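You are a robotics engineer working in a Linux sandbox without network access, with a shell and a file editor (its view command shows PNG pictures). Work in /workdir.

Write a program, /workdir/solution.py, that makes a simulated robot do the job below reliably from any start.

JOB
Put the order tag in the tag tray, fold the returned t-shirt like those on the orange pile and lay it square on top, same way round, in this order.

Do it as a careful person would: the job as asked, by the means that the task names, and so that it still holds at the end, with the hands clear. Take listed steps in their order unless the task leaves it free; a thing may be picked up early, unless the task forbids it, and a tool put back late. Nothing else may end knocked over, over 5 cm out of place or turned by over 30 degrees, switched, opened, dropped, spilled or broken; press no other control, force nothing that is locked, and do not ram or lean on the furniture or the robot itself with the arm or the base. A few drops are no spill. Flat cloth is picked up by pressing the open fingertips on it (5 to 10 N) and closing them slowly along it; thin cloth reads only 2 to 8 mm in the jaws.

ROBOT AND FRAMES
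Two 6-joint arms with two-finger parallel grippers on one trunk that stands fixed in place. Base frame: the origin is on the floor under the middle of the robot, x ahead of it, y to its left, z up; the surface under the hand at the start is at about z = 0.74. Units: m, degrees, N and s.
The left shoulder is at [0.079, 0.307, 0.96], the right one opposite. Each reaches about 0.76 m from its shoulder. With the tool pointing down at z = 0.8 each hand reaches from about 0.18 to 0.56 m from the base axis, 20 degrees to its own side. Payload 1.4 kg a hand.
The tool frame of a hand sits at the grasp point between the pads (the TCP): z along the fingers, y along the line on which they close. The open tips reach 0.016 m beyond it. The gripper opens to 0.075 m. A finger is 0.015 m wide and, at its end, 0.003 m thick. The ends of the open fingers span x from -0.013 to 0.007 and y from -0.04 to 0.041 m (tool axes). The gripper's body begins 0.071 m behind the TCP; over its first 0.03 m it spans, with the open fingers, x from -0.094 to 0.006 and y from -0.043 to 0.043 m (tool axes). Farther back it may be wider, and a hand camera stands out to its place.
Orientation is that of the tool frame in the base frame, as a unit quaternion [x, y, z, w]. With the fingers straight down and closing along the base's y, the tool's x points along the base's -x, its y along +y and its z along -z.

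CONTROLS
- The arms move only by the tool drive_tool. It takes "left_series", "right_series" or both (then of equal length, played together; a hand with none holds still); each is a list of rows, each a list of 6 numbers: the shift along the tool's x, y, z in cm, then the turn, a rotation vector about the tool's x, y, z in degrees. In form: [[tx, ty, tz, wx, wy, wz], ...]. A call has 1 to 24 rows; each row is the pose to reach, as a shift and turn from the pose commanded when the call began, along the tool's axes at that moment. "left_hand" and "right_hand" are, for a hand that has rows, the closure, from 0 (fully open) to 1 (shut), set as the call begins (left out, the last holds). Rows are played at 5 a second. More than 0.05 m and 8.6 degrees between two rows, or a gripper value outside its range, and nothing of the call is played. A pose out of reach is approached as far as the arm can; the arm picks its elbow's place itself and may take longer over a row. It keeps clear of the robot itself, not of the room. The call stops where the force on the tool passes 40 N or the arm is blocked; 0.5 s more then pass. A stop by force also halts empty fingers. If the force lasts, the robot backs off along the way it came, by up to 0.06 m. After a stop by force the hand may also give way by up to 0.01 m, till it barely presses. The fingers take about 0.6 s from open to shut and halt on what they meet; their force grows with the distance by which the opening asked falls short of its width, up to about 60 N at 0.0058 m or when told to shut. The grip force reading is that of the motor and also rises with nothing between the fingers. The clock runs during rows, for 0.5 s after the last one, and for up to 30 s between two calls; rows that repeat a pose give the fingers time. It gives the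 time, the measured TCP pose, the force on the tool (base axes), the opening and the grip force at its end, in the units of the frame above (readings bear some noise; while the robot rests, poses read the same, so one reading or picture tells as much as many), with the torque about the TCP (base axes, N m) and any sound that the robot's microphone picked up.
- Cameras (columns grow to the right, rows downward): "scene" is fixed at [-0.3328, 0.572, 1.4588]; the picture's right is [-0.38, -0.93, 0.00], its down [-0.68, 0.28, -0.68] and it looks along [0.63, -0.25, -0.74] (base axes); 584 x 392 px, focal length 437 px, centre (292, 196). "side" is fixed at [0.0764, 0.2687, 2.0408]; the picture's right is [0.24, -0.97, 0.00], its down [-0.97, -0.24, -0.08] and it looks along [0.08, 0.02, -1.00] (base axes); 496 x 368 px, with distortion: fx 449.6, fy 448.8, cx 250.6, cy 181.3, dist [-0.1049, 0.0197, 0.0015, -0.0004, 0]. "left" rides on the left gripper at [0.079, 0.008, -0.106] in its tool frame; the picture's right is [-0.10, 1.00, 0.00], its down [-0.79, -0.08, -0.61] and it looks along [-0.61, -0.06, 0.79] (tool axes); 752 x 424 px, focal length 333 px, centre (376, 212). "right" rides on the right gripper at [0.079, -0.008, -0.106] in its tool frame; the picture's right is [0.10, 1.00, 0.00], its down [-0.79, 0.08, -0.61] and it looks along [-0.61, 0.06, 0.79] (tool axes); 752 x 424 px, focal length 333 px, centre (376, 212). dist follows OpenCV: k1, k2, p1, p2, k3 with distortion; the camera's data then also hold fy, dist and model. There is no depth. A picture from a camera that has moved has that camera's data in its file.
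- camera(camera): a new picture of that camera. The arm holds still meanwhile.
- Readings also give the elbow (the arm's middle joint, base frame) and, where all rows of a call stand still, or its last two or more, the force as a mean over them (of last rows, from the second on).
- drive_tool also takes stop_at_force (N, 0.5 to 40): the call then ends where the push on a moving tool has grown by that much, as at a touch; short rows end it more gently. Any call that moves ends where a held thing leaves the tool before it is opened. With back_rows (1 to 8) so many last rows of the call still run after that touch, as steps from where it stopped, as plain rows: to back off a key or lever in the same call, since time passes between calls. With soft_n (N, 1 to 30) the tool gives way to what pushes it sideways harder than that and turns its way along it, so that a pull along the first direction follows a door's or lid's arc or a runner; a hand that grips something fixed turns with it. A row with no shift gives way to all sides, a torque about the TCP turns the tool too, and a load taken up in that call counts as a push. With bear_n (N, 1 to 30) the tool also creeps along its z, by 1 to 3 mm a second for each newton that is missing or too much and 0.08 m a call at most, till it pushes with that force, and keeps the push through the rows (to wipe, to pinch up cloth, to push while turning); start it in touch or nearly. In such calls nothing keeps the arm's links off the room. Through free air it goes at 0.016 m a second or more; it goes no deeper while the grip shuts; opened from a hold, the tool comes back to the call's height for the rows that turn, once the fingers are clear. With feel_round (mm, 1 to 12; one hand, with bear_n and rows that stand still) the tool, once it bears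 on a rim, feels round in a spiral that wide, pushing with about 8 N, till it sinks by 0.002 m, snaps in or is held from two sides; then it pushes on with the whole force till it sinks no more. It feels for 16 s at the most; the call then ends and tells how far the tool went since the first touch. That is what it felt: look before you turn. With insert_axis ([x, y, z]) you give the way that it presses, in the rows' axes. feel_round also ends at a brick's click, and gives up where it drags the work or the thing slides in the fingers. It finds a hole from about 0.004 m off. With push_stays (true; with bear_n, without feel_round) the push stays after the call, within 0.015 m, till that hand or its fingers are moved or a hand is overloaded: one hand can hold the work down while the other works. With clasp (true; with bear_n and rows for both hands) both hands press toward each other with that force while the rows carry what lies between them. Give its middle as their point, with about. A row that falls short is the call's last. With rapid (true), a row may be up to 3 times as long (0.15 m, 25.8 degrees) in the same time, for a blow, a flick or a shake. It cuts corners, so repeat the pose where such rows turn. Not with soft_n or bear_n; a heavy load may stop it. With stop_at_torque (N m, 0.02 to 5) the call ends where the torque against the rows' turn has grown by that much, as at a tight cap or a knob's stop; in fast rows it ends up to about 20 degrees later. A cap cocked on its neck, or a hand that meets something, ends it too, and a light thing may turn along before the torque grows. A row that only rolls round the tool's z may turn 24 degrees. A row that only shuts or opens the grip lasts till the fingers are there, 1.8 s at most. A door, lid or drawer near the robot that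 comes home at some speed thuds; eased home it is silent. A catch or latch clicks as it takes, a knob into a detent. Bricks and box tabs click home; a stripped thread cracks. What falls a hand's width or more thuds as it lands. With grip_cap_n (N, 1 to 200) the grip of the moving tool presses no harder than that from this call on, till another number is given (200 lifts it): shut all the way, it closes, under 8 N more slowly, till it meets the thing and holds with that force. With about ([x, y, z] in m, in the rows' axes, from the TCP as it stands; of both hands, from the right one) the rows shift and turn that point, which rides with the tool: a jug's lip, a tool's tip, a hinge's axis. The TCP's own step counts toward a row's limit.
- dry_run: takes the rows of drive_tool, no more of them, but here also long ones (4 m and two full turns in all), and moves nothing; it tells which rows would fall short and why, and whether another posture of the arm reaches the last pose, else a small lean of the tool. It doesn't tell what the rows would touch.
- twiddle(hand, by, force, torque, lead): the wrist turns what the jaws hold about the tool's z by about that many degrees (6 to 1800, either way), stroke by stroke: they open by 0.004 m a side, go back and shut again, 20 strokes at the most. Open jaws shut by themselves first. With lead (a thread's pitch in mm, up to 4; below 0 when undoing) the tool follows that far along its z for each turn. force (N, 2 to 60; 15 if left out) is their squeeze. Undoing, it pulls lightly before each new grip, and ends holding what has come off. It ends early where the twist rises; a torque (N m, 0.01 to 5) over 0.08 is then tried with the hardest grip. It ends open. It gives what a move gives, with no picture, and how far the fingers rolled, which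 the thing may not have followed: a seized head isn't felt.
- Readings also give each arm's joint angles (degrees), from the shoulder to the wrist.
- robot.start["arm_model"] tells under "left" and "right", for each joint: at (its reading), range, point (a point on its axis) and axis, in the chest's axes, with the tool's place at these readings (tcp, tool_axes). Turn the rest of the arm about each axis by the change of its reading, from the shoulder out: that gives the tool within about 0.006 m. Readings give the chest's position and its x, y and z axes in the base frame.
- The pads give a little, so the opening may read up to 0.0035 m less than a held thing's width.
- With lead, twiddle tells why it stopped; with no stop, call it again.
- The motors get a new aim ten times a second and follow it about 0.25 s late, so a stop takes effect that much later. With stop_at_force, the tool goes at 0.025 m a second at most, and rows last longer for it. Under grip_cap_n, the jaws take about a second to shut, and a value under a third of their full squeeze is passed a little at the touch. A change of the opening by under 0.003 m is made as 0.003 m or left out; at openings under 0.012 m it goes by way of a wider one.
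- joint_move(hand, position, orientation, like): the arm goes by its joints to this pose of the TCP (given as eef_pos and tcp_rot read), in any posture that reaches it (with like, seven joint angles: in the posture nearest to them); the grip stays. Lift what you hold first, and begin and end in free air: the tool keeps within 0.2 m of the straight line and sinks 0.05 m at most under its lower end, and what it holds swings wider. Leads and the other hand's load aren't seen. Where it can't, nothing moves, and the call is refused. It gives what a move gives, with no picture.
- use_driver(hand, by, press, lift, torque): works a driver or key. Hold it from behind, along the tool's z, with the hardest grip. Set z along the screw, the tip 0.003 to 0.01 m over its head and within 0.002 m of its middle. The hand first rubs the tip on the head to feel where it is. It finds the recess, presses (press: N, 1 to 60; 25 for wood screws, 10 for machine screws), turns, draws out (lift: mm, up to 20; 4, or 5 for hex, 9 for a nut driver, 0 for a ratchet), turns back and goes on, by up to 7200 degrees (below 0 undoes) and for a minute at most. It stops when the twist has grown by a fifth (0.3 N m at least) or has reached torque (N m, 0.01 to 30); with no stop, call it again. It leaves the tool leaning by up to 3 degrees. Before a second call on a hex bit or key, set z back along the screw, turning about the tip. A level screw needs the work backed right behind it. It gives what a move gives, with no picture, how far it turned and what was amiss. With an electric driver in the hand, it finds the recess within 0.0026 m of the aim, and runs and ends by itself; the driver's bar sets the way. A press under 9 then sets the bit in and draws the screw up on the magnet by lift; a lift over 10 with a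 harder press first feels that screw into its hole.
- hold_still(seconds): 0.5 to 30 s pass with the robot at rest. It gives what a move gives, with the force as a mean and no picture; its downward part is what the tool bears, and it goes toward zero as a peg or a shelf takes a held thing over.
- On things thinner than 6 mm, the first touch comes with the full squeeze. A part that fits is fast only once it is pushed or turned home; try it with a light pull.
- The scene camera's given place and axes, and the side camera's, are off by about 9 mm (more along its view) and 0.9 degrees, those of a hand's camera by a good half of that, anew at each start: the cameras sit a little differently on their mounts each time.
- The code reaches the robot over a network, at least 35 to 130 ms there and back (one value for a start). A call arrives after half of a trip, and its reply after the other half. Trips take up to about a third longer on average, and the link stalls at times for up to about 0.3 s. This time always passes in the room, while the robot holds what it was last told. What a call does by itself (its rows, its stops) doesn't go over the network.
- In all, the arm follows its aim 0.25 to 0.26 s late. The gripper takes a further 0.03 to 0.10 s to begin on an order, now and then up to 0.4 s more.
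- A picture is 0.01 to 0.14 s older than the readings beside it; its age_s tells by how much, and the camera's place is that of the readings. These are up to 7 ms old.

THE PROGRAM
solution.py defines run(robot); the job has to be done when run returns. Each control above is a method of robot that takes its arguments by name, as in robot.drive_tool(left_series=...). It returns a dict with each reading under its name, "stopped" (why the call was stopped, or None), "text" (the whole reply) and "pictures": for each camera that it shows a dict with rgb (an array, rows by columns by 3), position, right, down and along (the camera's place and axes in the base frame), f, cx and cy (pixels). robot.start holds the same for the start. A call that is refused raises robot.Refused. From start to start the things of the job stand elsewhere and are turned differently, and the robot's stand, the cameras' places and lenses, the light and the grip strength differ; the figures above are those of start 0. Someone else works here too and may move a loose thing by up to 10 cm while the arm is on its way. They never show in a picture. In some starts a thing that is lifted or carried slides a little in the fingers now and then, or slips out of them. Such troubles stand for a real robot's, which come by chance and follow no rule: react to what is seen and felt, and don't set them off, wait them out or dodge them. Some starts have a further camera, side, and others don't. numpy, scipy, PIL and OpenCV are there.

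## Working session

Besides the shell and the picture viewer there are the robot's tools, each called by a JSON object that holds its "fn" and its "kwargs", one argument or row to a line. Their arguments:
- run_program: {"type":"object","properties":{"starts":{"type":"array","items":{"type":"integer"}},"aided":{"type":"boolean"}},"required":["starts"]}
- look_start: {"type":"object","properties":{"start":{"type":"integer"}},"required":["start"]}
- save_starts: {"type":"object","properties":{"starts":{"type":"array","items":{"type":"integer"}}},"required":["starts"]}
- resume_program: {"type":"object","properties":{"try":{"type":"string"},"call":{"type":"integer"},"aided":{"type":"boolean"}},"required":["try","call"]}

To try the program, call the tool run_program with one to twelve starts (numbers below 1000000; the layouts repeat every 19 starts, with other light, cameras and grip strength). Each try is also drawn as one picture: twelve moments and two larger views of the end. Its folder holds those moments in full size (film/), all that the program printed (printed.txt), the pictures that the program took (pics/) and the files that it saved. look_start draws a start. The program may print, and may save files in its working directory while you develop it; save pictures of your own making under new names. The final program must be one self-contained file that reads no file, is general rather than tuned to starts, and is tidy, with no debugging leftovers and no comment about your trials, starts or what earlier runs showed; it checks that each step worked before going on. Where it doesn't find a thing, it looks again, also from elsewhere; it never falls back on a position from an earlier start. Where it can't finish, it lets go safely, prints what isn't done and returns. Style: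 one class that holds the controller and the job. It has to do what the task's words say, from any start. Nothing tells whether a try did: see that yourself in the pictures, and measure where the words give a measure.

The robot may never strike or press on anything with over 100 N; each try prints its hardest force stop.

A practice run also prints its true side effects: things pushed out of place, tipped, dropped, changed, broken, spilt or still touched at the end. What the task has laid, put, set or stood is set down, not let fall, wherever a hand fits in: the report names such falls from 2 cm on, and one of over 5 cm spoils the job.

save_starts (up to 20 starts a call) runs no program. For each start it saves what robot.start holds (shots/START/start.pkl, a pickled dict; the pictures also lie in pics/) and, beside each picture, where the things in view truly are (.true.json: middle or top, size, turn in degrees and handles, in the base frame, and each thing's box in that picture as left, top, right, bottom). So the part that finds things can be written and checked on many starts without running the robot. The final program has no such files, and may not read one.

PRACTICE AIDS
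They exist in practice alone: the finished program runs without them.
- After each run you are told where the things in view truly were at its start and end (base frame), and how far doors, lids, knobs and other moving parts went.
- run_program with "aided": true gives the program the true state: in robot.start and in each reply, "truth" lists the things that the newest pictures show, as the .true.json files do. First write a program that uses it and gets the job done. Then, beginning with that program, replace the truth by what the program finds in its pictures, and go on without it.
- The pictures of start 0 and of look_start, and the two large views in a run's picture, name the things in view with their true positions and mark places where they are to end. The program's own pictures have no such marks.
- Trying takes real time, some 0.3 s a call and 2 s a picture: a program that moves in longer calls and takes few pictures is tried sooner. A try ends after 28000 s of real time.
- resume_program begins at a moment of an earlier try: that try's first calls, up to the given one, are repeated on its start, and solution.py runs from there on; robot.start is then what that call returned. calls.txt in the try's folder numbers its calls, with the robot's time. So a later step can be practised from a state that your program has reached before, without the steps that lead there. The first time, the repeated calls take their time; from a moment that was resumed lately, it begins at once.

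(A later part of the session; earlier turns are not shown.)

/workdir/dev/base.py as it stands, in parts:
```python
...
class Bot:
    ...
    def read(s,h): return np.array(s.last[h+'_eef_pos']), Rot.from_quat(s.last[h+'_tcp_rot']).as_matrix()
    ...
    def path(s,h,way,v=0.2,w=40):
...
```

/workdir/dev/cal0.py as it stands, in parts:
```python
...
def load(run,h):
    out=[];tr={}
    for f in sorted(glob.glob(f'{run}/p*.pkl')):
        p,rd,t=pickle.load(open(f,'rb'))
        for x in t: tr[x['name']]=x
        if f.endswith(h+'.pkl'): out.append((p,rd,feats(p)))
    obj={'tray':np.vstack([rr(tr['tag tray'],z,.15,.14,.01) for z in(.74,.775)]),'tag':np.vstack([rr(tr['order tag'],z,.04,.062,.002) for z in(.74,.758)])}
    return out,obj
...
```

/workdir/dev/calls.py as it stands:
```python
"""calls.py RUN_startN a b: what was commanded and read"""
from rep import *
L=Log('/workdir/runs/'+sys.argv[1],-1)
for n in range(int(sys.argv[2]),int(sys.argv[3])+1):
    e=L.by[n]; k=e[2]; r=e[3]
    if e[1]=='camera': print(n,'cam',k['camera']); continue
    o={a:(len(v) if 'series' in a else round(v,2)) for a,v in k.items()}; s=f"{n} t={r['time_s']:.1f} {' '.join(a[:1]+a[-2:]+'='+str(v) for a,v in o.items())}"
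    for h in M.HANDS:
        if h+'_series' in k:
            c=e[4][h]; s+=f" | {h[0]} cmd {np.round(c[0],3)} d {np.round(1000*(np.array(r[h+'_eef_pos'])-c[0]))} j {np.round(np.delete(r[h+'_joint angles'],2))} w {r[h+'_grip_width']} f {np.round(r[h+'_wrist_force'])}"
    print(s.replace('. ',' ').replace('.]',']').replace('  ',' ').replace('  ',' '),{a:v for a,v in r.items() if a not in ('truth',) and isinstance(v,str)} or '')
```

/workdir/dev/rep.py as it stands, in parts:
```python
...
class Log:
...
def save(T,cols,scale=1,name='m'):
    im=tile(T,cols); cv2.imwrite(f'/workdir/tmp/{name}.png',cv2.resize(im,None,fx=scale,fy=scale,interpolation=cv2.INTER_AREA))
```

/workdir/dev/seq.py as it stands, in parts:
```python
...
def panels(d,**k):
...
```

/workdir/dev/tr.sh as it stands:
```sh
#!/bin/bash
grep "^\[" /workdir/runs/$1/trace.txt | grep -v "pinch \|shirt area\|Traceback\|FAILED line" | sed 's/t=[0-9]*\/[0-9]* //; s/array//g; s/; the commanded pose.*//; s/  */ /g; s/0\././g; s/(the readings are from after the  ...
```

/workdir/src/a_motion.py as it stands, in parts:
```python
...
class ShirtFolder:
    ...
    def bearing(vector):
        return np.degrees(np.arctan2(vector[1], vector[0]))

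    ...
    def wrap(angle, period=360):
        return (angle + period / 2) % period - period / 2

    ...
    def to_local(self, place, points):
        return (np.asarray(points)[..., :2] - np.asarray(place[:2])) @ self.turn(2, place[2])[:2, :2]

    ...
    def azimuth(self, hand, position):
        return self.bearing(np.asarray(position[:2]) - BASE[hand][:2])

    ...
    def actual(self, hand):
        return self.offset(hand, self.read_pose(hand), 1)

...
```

```bash
cd /workdir/dev && export OMP_NUM_THREADS=1; python calls.py 036_start51 304 322; python calls.py 036_start56 361 374;  python calls.py 036_start38 113 130; python calls.py 036_start45 161 179
```

```text
304 t=437.3 rid=1 res=5 rnd=0.0 | r cmd [ 0.525 -0.501 0.85 ] d [-3 0 4] j [-24 57 48 62 89 -5] w 0.075 f [-2 0 1] 
305 t=438.5 res=3 | r cmd [ 0.528 -0.501 0.816] d [-0 1 2] j [-23 60 52 56 89 -5] w 0.075 f [ 2 -0 3] 
306 t=439.3 res=1 | r cmd [ 0.528 -0.501 0.81 ] d [-1 1 4] j [-23 60 52 55 89 -5] w 0.075 f [ 0 -0 6] 
307 t=440.1 res=1 | r cmd [ 0.528 -0.501 0.804] d [-1 0 7] j [-23 60 53 54 89 -5] w 0.075 f [-2 1 10] 
308 t=441.0 res=1 | r cmd [ 0.528 -0.501 0.798] d [-1 0 11] j [-23 60 53 54 89 -5] w 0.075 f [-5 2 16] 
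309 t=441.8 res=1 | r cmd [ 0.528 -0.501 0.793] d [-1 1 14] j [-23 60 53 54 89 -5] w 0.075 f [-2 2 22] 
310 t=443.0 res=2 | r cmd [ 0.517 -0.485 0.793] d [ 10 -12 15] j [-22 57 59 49 90 -4] w 0.0744 f [-3 -4 17] 
311 t=444.0 res=2 | r cmd [ 0.506 -0.468 0.79 ] d [ 19 -25 17] j [-21 54 65 44 93 -4] w 0.0741 f [-3 -7 21] 
312 t=445.0 res=2 | r cmd [ 0.495 -0.452 0.79 ] d [ 27 -36 19] j [-20 50 72 39 95 -2] w 0.0738 f [ -0 -10 21] 
313 t=446.0 res=2 | r cmd [ 0.483 -0.435 0.789] d [ 38 -45 21] j [-19 48 76 36 97 -2] w 0.0738 f [ 1 -11 22] 
314 t=447.0 res=2 | r cmd [ 0.472 -0.419 0.789] d [ 40 -34 17] j [-17 46 80 35 95 1] w 0.0744 f [ 4 -6 18] 
315 t=448.1 res=2 | r cmd [ 0.46 -0.403 0.787] d [ 51 -45 17] j [-16 47 79 37 97 1] w 0.0747 f [ 3 -9 23] 
316 t=449.1 res=2 | r cmd [ 0.448 -0.387 0.788] d [ 54 -45 17] j [-14 44 83 36 98 2] w 0.075 f [ 6 -8 24] 
317 t=450.1 res=2 | r cmd [ 0.436 -0.371 0.789] d [ 16 -13 7] j [-12 44 85 47 92 6] w 0.075 f [ 2 -2 15] 
318 t=451.1 res=2 | r cmd [ 0.425 -0.355 0.785] d [ 25 -25 8] j [-11 42 90 42 94 8] w 0.075 f [ 4 -7 23] 
319 t=452.1 res=2 | r cmd [ 0.413 -0.339 0.785] d [ 10 -11 1] j [-8 40 96 42 92 11] w 0.075 f [ 0 -2 6] 
320 t=453.1 res=2 | r cmd [ 0.423 -0.349 0.785] d [-1 -2 3] j [-9 42 92 47 90 10] w 0.075 f [-2 1 8] 
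321 t=454.7 res=5 | r cmd [ 0.423 -0.349 0.867] d [-1 -1 -4] j [-9 35 86 61 90 10] w 0.075 f [-1 -0 -0] 
322 t=456.6 rid=1 res=6 rnd=1.0 | r cmd [ 0.335 -0.406 1.062] d [ 1 1 -3] j [-18 5 80 82 90 -20] w 0.0 f [ 0 0 -0] 
361 t=531.6 res=1 | r cmd [ 0.517 -0.536 0.818] d [-1 2 0] j [-27 59 52 55 88 -12] w 0.075 f [-4 1 2] 
362 t=532.4 res=1 | r cmd [ 0.517 -0.536 0.812] d [-1 2 3] j [-27 59 53 54 88 -12] w 0.075 f [-0 0 8] 
363 t=533.2 res=1 | r cmd [ 0.518 -0.536 0.806] d [-1 1 7] j [-27 59 54 53 88 -12] w 0.075 f [ 1 -2 12] 
364 t=534.1 res=1 | r cmd [ 0.518 -0.536 0.8 ] d [-1 2 11] j [-27 59 54 53 88 -12] w 0.075 f [-2 1 15] 
365 t=534.9 res=1 | r cmd [ 0.518 -0.536 0.796] d [-2 2 14] j [-27 59 53 53 88 -12] w 0.075 f [-2 1 20] 
366 t=536.0 res=2 | r cmd [ 0.51 -0.517 0.794] d [ 6 -12 17] j [-26 56 60 48 90 -11] w 0.0744 f [-3 -6 23] 
367 t=537.0 res=2 | r cmd [ 0.502 -0.499 0.795] d [ 12 -26 17] j [-24 53 66 43 93 -10] w 0.0741 f [-4 -8 22] 
368 t=538.0 res=2 | r cmd [ 0.494 -0.48 0.795] d [ 15 -36 19] j [-23 50 72 40 96 -9] w 0.0741 f [ -3 -10 25] 
369 t=539.1 res=2 | r cmd [ 0.486 -0.462 0.796] d [ 14 -19 12] j [-20 48 75 42 94 -6] w 0.0748 f [ 2 0 21] 
370 t=540.1 res=2 | r cmd [ 0.478 -0.443 0.795] d [ 18 -27 13] j [-19 50 71 47 96 -4] w 0.075 f [ 0 -4 18] 
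371 t=541.2 res=2 | r cmd [ 0.47 -0.425 0.791] d [ 4 -10 4] j [-17 50 76 49 93 1] w 0.075 f [ 0 -1 6] 
372 t=542.0 res=1 | r cmd [ 0.474 -0.435 0.792] d [-1 -2 4] j [-18 51 73 52 91 1] w 0.0748 f [-1 2 10] 
373 t=543.6 res=5 | r cmd [ 0.472 -0.435 0.875] d [ 0 -0 -4] j [-18 47 63 67 90 1] w 0.075 f [-0 -0 0] 
374 t=545.5 rid=1 res=6 rnd=1.0 | r cmd [ 0.369 -0.474 1.067] d [ 2 2 -2] j [-26 16 66 82 90 -19] w 0.0 f [ 2 -0 1] 
113 t=138.9 les=1 | l cmd [0.582 0.12 0.808] d [1 1 6] j [ 18 61 51 46 84 -12] w 0.0746 f [ 2 0 10] 
114 t=139.7 les=1 | l cmd [0.582 0.121 0.802] d [-0 0 10] j [ 18 61 52 45 83 -12] w 0.0746 f [-1 1 15] 
115 t=140.5 les=1 | l cmd [0.582 0.121 0.798] d [-0 0 13] j [ 18 61 52 45 83 -12] w 0.0746 f [-2 3 17] 
116 t=141.2 les=1 | l cmd [0.582 0.121 0.795] d [-0 0 15] j [ 18 61 52 45 83 -12] w 0.0746 f [-2 3 21] 
117 t=142.2 les=2 | l cmd [0.579 0.14 0.794] d [ 4 -12 16] j [ 17 60 55 42 82 -12] w 0.0741 f [-4 -5 20] 
118 t=143.2 les=2 | l cmd [0.576 0.16 0.793] d [ 7 -28 20] j [ 15 58 58 40 78 -12] w 0.074 f [-4 -8 18] 
119 t=144.2 les=2 | l cmd [0.573 0.18 0.79 ] d [ 10 -37 25] j [ 13 56 61 38 74 -13] w 0.0738 f [-5 -9 24] 
120 t=145.1 les=2 | l cmd [0.571 0.2 0.791] d [ 20 -22 19] j [ 11 56 62 37 78 -15] w 0.0746 f [ 0 -4 15] 
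121 t=146.1 les=2 | l cmd [0.567 0.219 0.786] d [ 23 -33 22] j [ 9 58 59 41 76 -14] w 0.075 f [-2 -6 19] 
122 t=147.1 les=2 | l cmd [0.563 0.239 0.784] d [ 25 -45 24] j [ 7 57 61 39 73 -14] w 0.075 f [ 1 -9 19] 
123 t=148.1 les=2 | l cmd [0.559 0.259 0.782] d [ 19 -18 15] j [ 4 57 63 42 79 -17] w 0.075 f [ 3 -1 15] 
124 t=149.0 les=2 | l cmd [0.556 0.278 0.777] d [ 16 -17 14] j [ 2 58 60 46 80 -16] w 0.075 f [ 0 -2 15] 
125 t=150.0 les=2 | l cmd [0.553 0.298 0.772] d [ 17 -26 15] j [ 1 59 60 47 78 -16] w 0.075 f [ 3 -5 17] 
126 t=151.0 les=2 | l cmd [0.549 0.318 0.769] d [ 16 -30 15] j [ -1 59 61 47 77 -17] w 0.075 f [ 2 -6 18] 
127 t=152.0 les=2 | l cmd [0.546 0.338 0.766] d [ 8 -8 8] j [ -4 59 62 47 83 -20] w 0.0746 f [-0 -2 6] 
128 t=152.8 les=1 | l cmd [0.554 0.33 0.766] d [-1 -1 5] j [ -3 62 58 50 85 -20] w 0.0746 f [-3 -2 6] 
129 t=154.3 les=5 | l cmd [0.555 0.33 0.854] d [ 1 -0 -3] j [ -3 59 44 67 85 -20] w 0.0748 f [-1 1 -1] 
130 t=156.2 rid=1 les=6 lnd=1.0 | l cmd [0.454 0.218 1.059] d [-1 -2 1] j [ 9 26 53 83 88 19] w 0.0388 f [-2 0 -2] 
161 t=205.1 les=1 | l cmd [0.579 0.387 0.808] d [-1 0 7] j [-10 59 53 50 89 2] w 0.0748 f [ 1 2 12] 
162 t=205.9 les=1 | l cmd [0.579 0.387 0.802] d [-1 1 11] j [-10 59 54 50 89 2] w 0.0748 f [ 0 1 18] 
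163 t=206.7 les=1 | l cmd [0.579 0.387 0.799] d [-1 1 13] j [-10 59 54 50 89 2] w 0.0748 f [-1 1 18] 
164 t=207.5 les=1 | l cmd [0.579 0.387 0.797] d [-1 1 15] j [-10 59 54 49 89 2] w 0.0748 f [-1 -0 22] 
165 t=208.6 les=2 | l cmd [0.567 0.404 0.796] d [ 8 -9 17] j [-11 58 57 48 87 1] w 0.0742 f [-2 -6 20] 
166 t=209.6 les=2 | l cmd [0.555 0.42 0.795] d [ 18 -21 20] j [-13 56 60 45 84 1] w 0.0736 f [ 1 -10 24] 
167 t=210.6 les=2 | l cmd [0.543 0.437 0.796] d [ 24 -22 20] j [-15 54 63 43 81 -2] w 0.0739 f [ 2 -7 20] 
168 t=211.6 les=2 | l cmd [0.531 0.453 0.795] d [ 28 -18 20] j [-18 54 64 43 82 -5] w 0.0739 f [ 2 -8 21] 
169 t=212.7 les=2 | l cmd [0.519 0.469 0.794] d [ 31 -15 20] j [-20 55 62 45 82 -7] w 0.0739 f [ 5 -8 21] 
170 t=213.7 les=2 | l cmd [0.506 0.486 0.792] d [ 33 -13 20] j [-22 55 61 47 82 -10] w 0.0739 f [ 5 -8 23] 
171 t=214.7 les=2 | l cmd [0.494 0.501 0.792] d [ 34 -10 19] j [-24 56 60 50 83 -12] w 0.0739 f [ 7 -8 23] 
172 t=215.8 les=2 | l cmd [0.481 0.517 0.793] d [35 -9 19] j [-26 56 59 51 82 -14] w 0.0739 f [ 7 -8 24] 
173 t=216.8 les=2 | l cmd [0.468 0.533 0.794] d [31 -6 17] j [-28 56 59 53 84 -16] w 0.0739 f [ 4 -7 22] 
174 t=217.8 les=2 | l cmd [0.455 0.549 0.794] d [31 -7 17] j [-30 56 60 54 84 -18] w 0.0739 f [ 8 -7 23] 
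175 t=218.8 les=2 | l cmd [0.442 0.565 0.794] d [ 30 -16 19] j [-32 56 59 56 82 -20] w 0.0734 f [ 7 -11 27] 
176 t=219.9 les=2 | l cmd [0.43 0.581 0.797] d [-1 -6 5] j [-36 58 59 60 87 -24] w 0.075 f [-1 -1 6] 
177 t=220.7 les=1 | l cmd [0.429 0.575 0.797] d [ 1 -2 5] j [-35 57 61 59 88 -23] w 0.0748 f [-1 -1 8] 
178 t=222.3 les=5 | l cmd [0.429 0.575 0.882] d [1 0 0] j [-35 54 47 75 89 -23] w 0.0748 f [-3 -2 -1] 
179 t=224.3 rid=1 les=6 lnd=1.0 | l cmd [0.411 0.443 1.064] d [ 1 0 -0] j [-25 22 59 83 88 19] w 0.0311 f [0 1 0] 
```

```bash
cd /workdir && cat src/x13.py src/x12.py src/x10.py; grep -l " drag " runs/*/trace.txt | tr '\n' ' '; python - <<'E'
import json,glob
f=sorted(glob.glob('/workdir/shots/*/pics/*scene*.true.json')+glob.glob('/workdir/shots/*/*scene*.true.json'))[0]
for t in json.load(open(f)) if isinstance(json.load(open(f)),list) else json.load(open(f)).get('things',[]): print(t)
E
```

```text
def main(s):
    import re
    s.fixtures=[]; rng=np.random.default_rng(1); out=[]
    s.move({h:[s.raised(h,60*SIDES[h],0.24,0.3)] for h in HANDS})
    home={h:s.command[h] for h in HANDS}; J0={h:s.joints_for(h,*home[h]) for h in HANDS}
    def pose(h,lo=(0.22,-0.3),hi=(0.72,0.3)):
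        while True:
            xy=rng.uniform(lo,hi); z=0.015+(rng.random()<0.5)*rng.uniform(0,0.25)+(rng.random()<0.15)*0.25; p=s.point(xy,z); az=s.azimuth(h,p)
            if rng.random()<0.6: A=s.attitude(az+np.clip(rng.normal()*35,-105,105),rng.uniform(-20,50))
            else: A=s.attitude(az,rng.uniform(0,50))@s.turn(2,rng.normal()*40)
            r=s.lean(h,p,A)
            if r: return r
    def rows(h,P):
        p,R=home[h]; return [[*(R.T@(q-p)*100).tolist(),*Rotation.from_matrix(R.T@Q).as_rotvec(degrees=True).tolist()] for q,Q in P]
    def go(h,P,n):
        j=s.joints_for(h,*P); W=[s.chain(h,J0[h]+t*(j-J0[h]))[2] for t in np.linspace(0,1,n+1)[1:]]; return W
    def ask(kind,W):
        try: r=s.robot.dry_run(**{h+'_series':rows(h,W[h]) for h in W})
        except s.robot.Refused as e: r={'text':'refused '+str(e)}
        out.append((kind,W,r['text']))
    while len(out)<900:
        P={h:pose(h) for h in HANDS}
        if not -0.09<s.arms_gap(P)<0.0 or min(p[0][0] for p in P.values())<0.28: continue
        a=HANDS[rng.integers(2)]; o=s.other(a); j=s.joints_for(a,*P[a])
        if rng.random()<0.5: far=j+[35*SIDES[a],0,0,0,0,0]
        else:
            up=s.lean(a,P[a][0]+0.17*UP,P[a][1])
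            if not up: continue
            far=s.joints_for(a,*up)
        if s.arms_gap({a:s.chain(a,far)[2],o:P[o]})<0.04: continue
        app=[s.chain(a,far+t*(j-far))[2] for t in np.linspace(0,1,17)]
        W={o:go(o,P[o],4)+[P[o]]*20,a:[home[a]]*4+go(a,app[0],4)+app[1:]}
        ask('arms',W)
    while len(out)<1400:
        h=HANDS[rng.integers(2)]; P=pose(h,(0.36,-0.35),(0.4,0.35))
        if P[0][2]>1.0: continue
        app=[s.lean(h,P[0]-[t,0,0],P[1]) for t in np.linspace(0,0.22,21)]
        if all(app): ask('body',{h:go(h,app[0],4)+app[1:]})
    while len(out)<1500:
        h=HANDS[rng.integers(2)]; az=rng.uniform(-60,60); t=rng.uniform(20,50)
        app=[(s.point(BASE[h][:2]+r*s.direction(az),0.012),s.attitude(az,t)) for r in np.linspace(0.5,0.7,21)]
        ask('far',{h:go(h,app[0],4)+app[1:]})
    pickle.dump(out,open('dry.pkl','wb'))
def main(s):
    restore(s,*STATE); s.holding=dict.fromkeys(HANDS,True); m=s.move
    def move(*a,**k):
        r=m(*a,**k); s.shoot('scene'); return r
    s.move=move; s.shoot('scene'); s.lay_out(0.338,np.array([0.27,-0.08,0.]),0.35); s.peek('left',s.lookout('left',np.array([0.445,-0.08]),-12,0.36)); s.rest()
def snap(s,g=None):
    g=s.places['pile'] if g is None else g; s.data('snap',[s.peek(h,s.lookout(h,g,sw,d,z))['n'] for h,sw,d,z in(('right',0,0.05,0.3),('right',20,0.25,0.14))])
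def main(s):
    restore(s,*STATE); sh=s.watch(np.array([0.44,0.0])); p=s.match(sh,STRIP,180+np.arange(-12,13,4)); s.say(p)
    s.say(s.fold_half(sh,p)); sh=s.watch(s.to_base(p,(0.1,0)),0.012); snap(s,sh['middle']); s.say(s.truth['returned t-shirt']); s.state('packet')
    s.track_pile(); home=s.places['pile']; loc=s.to_local(p,sh['points']); e=np.percentile(loc[:,0],99.5); c=loc[:,1].mean()
    s.say(s.slide_pile(np.r_[s.to_base(p,(e+0.15,c+0.24)),p[2]-180])); s.say(s.slide_pile(np.r_[s.to_base(p,(e+0.15,c)),p[2]-180])); s.track_pile(HANDS); s.state('slid')
    s.say(s.carry_to_pile(sh,p)); s.rest(); snap(s); s.judge(); s.say(*s.piles()); s.state('laid')
    SIZES['pile']=(0.212,0.182,0.08); s.sun_in=lambda *a:None
    s.say(s.push_home(home)); snap(s); s.judge()
runs/029_start14/trace.txt runs/030_start14/trace.txt runs/031_start14/trace.txt runs/032_start14/trace.txt runs/034_start21/trace.txt runs/034_start22/trace.txt runs/034_start24/trace.txt runs/034_start27/trace.txt runs/034_start28/trace.txt runs/034_start31/trace.txt runs/036_start38/trace.txt runs/036_start45/trace.txt runs/036_start48/trace.txt runs/036_start49/trace.txt runs/036_start51/trace.txt runs/036_start53/trace.txt runs/036_start56/trace.txt {'name': 'order tag', 'centre': [0.007, 0.515, 0.749], 'size': [0.04, 0.062, 0.018], 'yaw': 1.0, 'tilt': 0, 'foot_top_z': [0.74, 0.758], 'box': [231, 315, 273, 351]}
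{'name': 'tray', 'top': [0.163, 0.573, 0.744], 'size': [0.144, 0.134], 'yaw': -45.0}
{'name': 'returned t-shirt', 'centre': [0.397, 0.339, 0.762], 'corners': [[0.322, 0.256, 0.755], [0.46, 0.267, 0.757], [0.461, 0.43, 0.751], [0.281, 0.395, 0.746]], 'top_z': 0.805, 'own_corners': [[0.373, 0.289, 0.743], [0.397, 0.346, 0.742], [0.462, 0.311, 0.741], [0.291, 0.401, 0.742]], 'lies_open': 0.22, 'neck': [0.411, 0.395, 0.742], 'box': [223, 121, 314, 201]}
{'name': 'tag tray', 'centre': [0.163, 0.573, 0.757], 'size': [0.15, 0.14, 0.035], 'yaw': -45.0, 'tilt': 0, 'foot_top_z': [0.74, 0.775], 'box': [139, 224, 245, 318]}
{'name': 'folded orange t-shirt', 'centre': [0.654, 0.029, 0.792], 'size': [0.189, 0.229, 0.021], 'yaw': -69.0, 'tilt': 0, 'foot_top_z': [0.782, 0.802], 'box': [295, 49, 387, 79]}
{'name': 'folded orange t-shirt', 'centre': [0.657, 0.024, 0.771], 'size': [0.189, 0.229, 0.021], 'yaw': -67.0, 'tilt': 0, 'foot_top_z': [0.758, 0.783], 'box': [297, 62, 387, 85]}
{'name': 'folded orange t-shirt', 'centre': [0.659, 0.033, 0.75], 'size': [0.189, 0.229, 0.021], 'yaw': -70.0, 'tilt': 0, 'foot_top_z': [0.738, 0.762], 'box': [294, 67, 383, 89]}
```

```bash
cd /workdir && cat > tmp/t40.py <<'E'
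import sys; sys.path.insert(0,'/workdir/dev')
from rep import *
import re
for d in sorted(glob.glob('/workdir/runs/03[246]_start*')):
    tr=open(d+'/trace.txt').read()
    N=[int(m) for m in re.findall(r'^\[(\d+)\] t=\S+ drag ',tr,re.M)]
    if not N: continue
    L=Log(d,-1); b=L.b
    def piles(rng):
        for n in rng:
            if n in L.by:
                T=[t for t in L.by[n][3].get('truth') or [] if t['name'].startswith('folded')]
                if len(T)==3 and L.by[n][1]=='camera': return [np.array([*t['centre'][:2],t['yaw']+90]) for t in sorted(T,key=lambda t:-t['centre'][2])]
    for n in N:
        a=n
        while L.by[a][1]!='camera': a-=1
        A=piles(range(a,a-8,-1)); B=piles(range(n,n+10))
        h='left' if 'left_series' in L.by[n][2] else 'right'
        C=[k for k in range(a+1,n) if h+'_series' in L.by[k][2] and L.by[k][3][h+'_wrist_force'][2]>13]
        if not C or A is None: continue
        F=np.array([L.by[k][3][h+'_wrist_force'] for k in C]); P=np.array([L.by[k][3][h+'_eef_pos'] for k in C]); D=np.array([L.by[k][4][h][0] for k in C])-P
        b.reading=L.by[C[0]][3]; p,R=b.actual(h); tip=p+0.015*R[:,2]
        run=P[-1]-P[0]
        print(d[-11:],n,'tip',np.round(1000*b.to_local(A[0],tip)),'dir',round(b.wrap(b.bearing(run)-A[0][2])),'abs',round(b.bearing(run)),'off',round(b.wrap(b.bearing(run)-b.azimuth(h,tip))),'tilt',round(np.degrees(np.arccos(-R[2,2]))),'run',round(np.linalg.norm(run[:2])*1000),'moved',B and [round(1000*np.linalg.norm((y-x)[:2])) for x,y in zip(A,B)],'Fz',round(F[:,2].mean()),'ratio',np.round(np.linalg.norm(F[:,:2],axis=1)/F[:,2],1)[:12],'lag',round(1000*np.linalg.norm(D[:,:2],axis=1).max()))
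E
cd dev; OMP_NUM_THREADS=1 python ../tmp/t40.py
```

```text
032_start14 311 tip [-13.  11.] dir 80 abs 104 off 128 tilt 0 run 319 moved [310, 298, 289] Fz 17 ratio [0.1 0.4 0.6 0.4 0.5 0.5 0.5 0.5 0.6 0.5 0.5 0.5] lag 29
032_start14 334 tip [-20.   4.] dir 89 abs 83 off 55 tilt 1 run 192 moved [183, 178, 181] Fz 17 ratio [0.2 0.3 0.5 0.5 0.5 0.6 0.5 0.6 0.5 0.7 0.4 0.2] lag 44
034_start21 502 tip [-26.  -3.] dir 107 abs 129 off 139 tilt 0 run 299 moved [290, 290, 284] Fz 21 ratio [0.3 0.3 0.2 0.2 0.2 0.4 0.5 0.4 0.5 0.4 0.4 0.4] lag 40
034_start21 526 tip [-16.  -6.] dir 90 abs 91 off 64 tilt 1 run 172 moved [184, 176, 175] Fz 17 ratio [0.2 0.3 0.5 0.4 0.4 0.5 0.5 0.5 0.5 0.6 0.5 0.5] lag 56
034_start22 407 tip [-70.   4.] dir 130 abs 105 off 140 tilt 12 run 476 moved [483, 475, 472] Fz 20 ratio [0.1 0.2 0.2 0.3 0.4 0.5 0.4 0.4 0.4 0.4 0.4 0.5] lag 56
034_start22 428 tip [-21.  -6.] dir 97 abs 97 off 75 tilt 0 run 125 moved [132, 126, 119] Fz 18 ratio [0.2 0.2 0.4 0.5 0.5 0.4 0.5 0.6 0.5 0.5] lag 44
034_start24 508 tip [-46.  13.] dir 126 abs 110 off 140 tilt 0 run 371 moved [372, 372, 368] Fz 20 ratio [0.2 0.2 0.3 0.6 0.4 0.5 0.4 0.4 0.4 0.4 0.5 0.4] lag 43
034_start24 532 tip [-19.   8.] dir 94 abs 92 off 72 tilt 1 run 174 moved [168, 164, 163] Fz 19 ratio [0.1 0.3 0.5 0.5 0.4 0.4 0.4 0.5 0.5 0.6 0.5 0.6] lag 54
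034_start27 386 tip [-15.   6.] dir 151 abs 121 off 119 tilt 0 run 303 moved [306, 301, 302] Fz 20 ratio [0.2 0.1 0.1 0.4 0.4 0.5 0.4 0.4 0.4 0.5 0.4 0.5] lag 24
034_start28 349 tip [-33.  16.] dir 94 abs 118 off 136 tilt 0 run 291 moved [279, 280, 275] Fz 21 ratio [0.1 0.1 0.3 0.4 0.4 0.4 0.5 0.4 0.5 0.4 0.5 0.4] lag 34
034_start28 375 tip [-7.  2.] dir 95 abs 96 off 79 tilt 1 run 195 moved [193, 189, 187] Fz 19 ratio [0.1 0.  0.3 0.4 0.4 0.5 0.4 0.4 0.5 0.5 0.5 0.5] lag 53
034_start31 318 tip [-61.   6.] dir 159 abs 130 off 148 tilt 2 run 372 moved [385, 343, 307] Fz 21 ratio [0.2 0.1 0.2 0.2 0.5 0.4 0.5 0.4 0.4 0.5 0.5 0.5] lag 55
034_start31 343 tip [-7.  8.] dir 85 abs 80 off 51 tilt 1 run 187 moved [181, 165, 152] Fz 18 ratio [0.1 0.1 0.3 0.6 0.5 0.6 0.5 0.6 0.5 0.6 0.7 0.6] lag 64
034_start31 1331 tip [ 201. -132.] dir -96 abs -104 off -135 tilt 23 run 199 moved [40, 51, 137] Fz 21 ratio [0.1 0.6 0.6 0.6 0.5 0.5 0.5 0.5 0.5 0.5 0.5 0.6] lag 76
036_start38 129 tip [-63.  35.] dir 98 abs 96 off 114 tilt 22 run 168 moved [14, 9, 202] Fz 18 ratio [0.1 0.2 0.2 0.3 0.5 0.4 0.3 0.3 0.5 0.2 0.1 0.3] lag 52
036_start45 153 tip [ 4. 67.] dir -10 abs 88 off 108 tilt 16 run 316 moved [284, 279, 279] Fz 21 ratio [0.4 0.1 0.3 0.5 0.4 0.4 0.4 0.4 0.4 0.5 0.4 0.4] lag 36
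036_start45 178 tip [-39.  53.] dir 44 abs 123 off 115 tilt 14 run 192 moved [229, 159, 159] Fz 22 ratio [0.1 0.1 0.1 0.3 0.4 0.4 0.4 0.5 0.4 0.5 0.4 0.4] lag 36
036_start45 206 tip [-63.  31.] dir 46 abs 128 off 107 tilt 4 run 96 moved [82, 221, 5] Fz 18 ratio [0.1 0.1 0.2 0.4 0.5 0.4 0.2 0.4] lag 32
036_start48 552 tip [-29.  -4.] dir 119 abs 146 off 150 tilt 0 run 205 moved [195, 196, 193] Fz 23 ratio [0.3 0.1 0.2 0.2 0.3 0.5 0.4 0.4 0.4 0.5 0.4 0.4] lag 65
036_start49 463 tip [-71.  -7.] dir 138 abs 110 off 147 tilt 6 run 353 moved [357, 346, 346] Fz 22 ratio [0.2 0.2 0.2 0.4 0.4 0.4 0.4 0.4 0.4 0.4 0.4 0.4] lag 58
036_start49 485 tip [-18. -11.] dir 114 abs 110 off 108 tilt 0 run 187 moved [178, 178, 178] Fz 21 ratio [0.2 0.1 0.4 0.5 0.4 0.3 0.4 0.4 0.5 0.5 0.5 0.5] lag 42
036_start51 321 tip [-56.  34.] dir 123 abs 123 off 145 tilt 14 run 144 moved [186, 98, 17] Fz 20 ratio [0.3 0.2 0.3 0.4 0.5 0.5 0.4 0.4 0.4 0.2 0.3] lag 71
036_start51 350 tip [-10.  15.] dir 133 abs 130 off 138 tilt 1 run 232 moved None Fz 21 ratio [0.2 0.1 0.1 0.1 0.2 0.3 0.4 0.4 0.3 0.2 0.4 0.5] lag 37
036_start53 366 tip [-13.  -2.] dir 121 abs 96 off 140 tilt 1 run 316 moved [316, 311, 308] Fz 22 ratio [0.3 0.2 0.2 0.4 0.5 0.4 0.5 0.5 0.4 0.4 0.4 0.4] lag 47
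036_start53 405 tip [-17.   1.] dir 96 abs 95 off 96 tilt 0 run 336 moved [326, 315, 315] Fz 22 ratio [0.1 0.1 0.3 0.5 0.4 0.4 0.4 0.4 0.4 0.4 0.5 0.5] lag 67
036_start56 373 tip [-65.  36.] dir 82 abs 108 off 137 tilt 12 run 67 moved [96, 4, 0] Fz 21 ratio [0.1 0.1 0.3 0.4 0.4 0.1 0.2] lag 39
036_start56 395 tip [-55.  24.] dir 84 abs 114 off 136 tilt 1 run 85 moved [100, 224, 0] Fz 18 ratio [0.2 0.2 0.2 0.1 0.1 0.2 0.3 0.2 0.4] lag 36
036_start56 433 tip [-34. 229.] dir 77 abs 105 off 115 tilt 0 run 313 moved None Fz 21 ratio [0.2 0.1 0.  0.2 0.4 0.5 0.4 0.4 0.4 0.5 0.5 0.4] lag 48
```

```bash
cd /workdir && cat dev/creases.py | head -30; for n in 41 46 51 56 39 42; do echo "=== $n"; dev/tr.sh 036_start$n 150 | grep -v "^\S* lay \|STEP\|tray\|TRAY\|pile\|drag\|SETDOWN\|SHORT\|STOP" | tr '\n' ';' | sed 's/grasp //g; s/width //g'; echo; done
```

```text
"""creases.py RUN...: edges of the strip in the frame of the flat t-shirt, in mm, at stations from the hem"""
from rep import *
import re
for d in sorted(sum([glob.glob(f'/workdir/runs/{r}_start*') for r in sys.argv[1:]],[])):
    t=open(d+'/trace.txt').read()
    if 'FLAT' not in t: continue
    L=Log(d,-1); b=L.b
    for m in re.finditer(r'\[(\d+)\] \S+ FLAT \[(.*)\]',t):
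        p=np.array(m[2].split(),float); S=[(n,x) for n,tag,x in L.data if tag=='shirt' and n>=int(m[1])][:6]; print(d[-11:],p)
        for n,x in S:
            l=b.to_local(p,x['outline']); tr=x['truth']
            if np.ptp(l[:,0])<.33: break
            E=[l[np.abs(l[:,0]-a)<.008,1] for a in (.04,.12,.2,.28,.35)]; f=lambda g:[int(1000*g(e)) if len(e) else 0 for e in E]
            print('   ',n,'R',f(np.max),'L',f(lambda e:-e.min()),'x',np.round(1000*np.array([l[:,0].min(),l[:,0].max()])), 'collar y',round(1000*l[l[:,0]>l[:,0].max()-.025,1].mean()))
=== 41
[125] any;[142] .43;[161] ('sleeve', 'hem', False);[176] .346;[195] ('sleeve', 'hem', False);[208] .325;[227] ('hem', 'hem', True);[241] .257;[260] ('sleeve', 'sleeve', False);[275] .421;[294] ('hem', 'hem', True);[309] .311;[328] FLAT [ 7.01000e-01 -3.00000e-03 1.79197e+02];[365] EMPTY ['left'];[391] STRIP;[391] FAILED RuntimeError('the t-shirt is not folded neatly');[413] None;[413] fetch;[436] any;[449] .46;[468] ('sleeve', 'hem', True);[482] .355;[501] ('hem', 'hem', True);[515] .273;[534] end;
=== 46
[117] any;[134] .391;[153] ('hem', 'sleeve', False);[166] .287;[186] ('hem', 'hem', True);[198] .26;[217] FLAT [6.36000e-01 4.80000e-02 1.73548e+02];[343] STRIP;[368] PACKET False [ .595 .083 -2.834 .204 .206] out .029 sun None;[368] FAILED RuntimeError('the t-shirt is not folded neatly');[390] any;[403] .226;[422] any;[432] .19;[451] ('hem', 'hem', True);[471] .526;[490] ('hem', 'hem', True);[504] .356;[523] ('sleeve', 'hem', True);[537] .279;[557] ('sleeve', 'sleeve', False);[570] .344;[589] ('hem', 'hem', True);[602] .264;[621] end;
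=== 51
[113] any;[124] .226;[144] any;[161] .48;[180] ('hem', 'hem', True);[194] .316;[213] FLAT [6.74000e-01 3.00000e-03 1.78348e+02];[268] STRIP;[276] EMPTY ['left'];[299] PACKET True [ .597 .012 -2.812 .206 .186] out .01 sun [-.021 -.025 -6.442];[384] any;[396] .224;[416] any;[431] .412;[451] ('hem', 'sleeve', False);[460] EMPTY ['right'];[466] EMPTY ['right'];[472] EMPTY ['right'];[491] ('hem', 'hem', False);[505] .382;[525] ('hem', 'sleeve', True);[538] .294;[558] ('hem', 'hem', True);[570] .285;[589] ('hem', 'sleeve', True);[602] .313;[621] ('hem', 'hem', True);[635] .301;[654] end;
=== 56
[125] any;[134] EMPTY ['left'];[142] .192;[161] ('sleeve', 'sleeve', True);[177] .346;[196] ('sleeve', 'sleeve', False);[210] .391;[229] ('hem', 'hem', True);[242] .296;[261] FLAT [ 7.09000e-01 -4.00000e-03 1.82095e+02];[298] EMPTY ['left'];[322] STRIP;[330] EMPTY ['left'];[354] PACKET True [.623 .005 3.909 .195 .188] out .018 sun [-.032 -.017 -6.14 ];[464] SLID True [ 1.00e-03 -1.20e-02 -3.67e+00];[497] INSPECT False [-.089 .019 -7.374];[497] JUDGE corners [[28, 622], [-56, 462], [122, 391], [190, 552]] neck [150, 450] own [[166, 516], [135, 467], [-14, 464], [96, 548]] z [-33, -32, -;[497] [4.02e-01 1.00e-03 2.00e+00] [];[691] SLID False [ .041 -.099 3.296];[695] JUDGE corners [[-79, 55], [-117, -85], [52, -160], [86, -19]] neck [67, -92] own [[55, -55], [36, -98], [-86, -101], [-3, -15]] z [-35, -25, -33;[710] SLID False [ .075 -.057 2.846];[714] JUDGE corners [[-79, 55], [-117, -85], [53, -161], [86, -19]] neck [67, -92] own [[55, -55], [36, -98], [-85, -101], [-3, -15]] z [-35, -25, -33;[734] end;
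=== 39
[126] None;[126] fetch;[149] any;[162] .393;[199] ('sleeve', 'sleeve', False);[212] .418;[243] ('sleeve', 'hem', True);[252] None;[281] any;[294] .349;[330] any;[343] .458;[363] ('hem', 'hem', True);[376] .29;[395] FLAT [ 6.94000e-01 -1.37000e-01 2.00974e+02];[469] STRIP;[481] PACKET False [ .506 -.205 17.549 .385 .185] out .019 sun None;[493] PACKET False [ .506 -.206 17.925 .384 .184] out .019 sun None;[505] PACKET False [ .506 -.205 18.021 .383 .184] out .018 sun None;[505] FAILED RuntimeError('the t-shirt is not folded neatly');[527] any;[537] .16;[556] ('sleeve', 'sleeve', False);[571] .327;[590] ('sleeve', 'hem', True);[603] .346;[627] end;
=== 42
[129] any;[138] EMPTY ['left'];[149] .285;[168] ('sleeve', 'hem', True);[178] None;[196] any;[210] .298;[229] any;[243] .407;[262] ('hem', 'sleeve', False);[276] .341;[295] ('hem', 'hem', True);[309] .248;[328] ('sleeve', 'hem', False);[340] .305;[359] ('hem', 'sleeve', False);[372] .33;[391] ('hem', 'hem', True);[403] .252;[422] ('sleeve', 'sleeve', False);[435] .404;[454] end;
```

```bash
cd /workdir && cat > dev/folds.py <<'E'
"""folds.py RUN starts [res]: the looks from FLAT on, one row per fold"""
from seq import *
R=[]; res=float(sys.argv[3]) if len(sys.argv)>3 else 0.0018; cols=int(sys.argv[4]) if len(sys.argv)>4 else 6
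for s in sys.argv[2].split(','):
    d=f'/workdir/runs/{sys.argv[1]}_start{s}'; L=Log(d,-1); N=[n for n,t,x in L.data if t=='shirt']; P=panels(d,res=res,size=0.54)
    for n in [n for n,t,x in L.states if t=='flat']:
        i=max(k for k,m in enumerate(N) if m<=n); stop=min([m for m,t,x in L.states if m>n and t in('flat','slid','laid','end')]+[1e9])
        r=[P[k]() for k in range(i,len(N)) if N[k]<=stop][:cols]; R+=r+[0*r[0]]*(cols-len(r))
save(R,cols)
E
cd dev; OMP_NUM_THREADS=1 python folds.py 036 48,49,53,51,56
```

```text
(no output)
```

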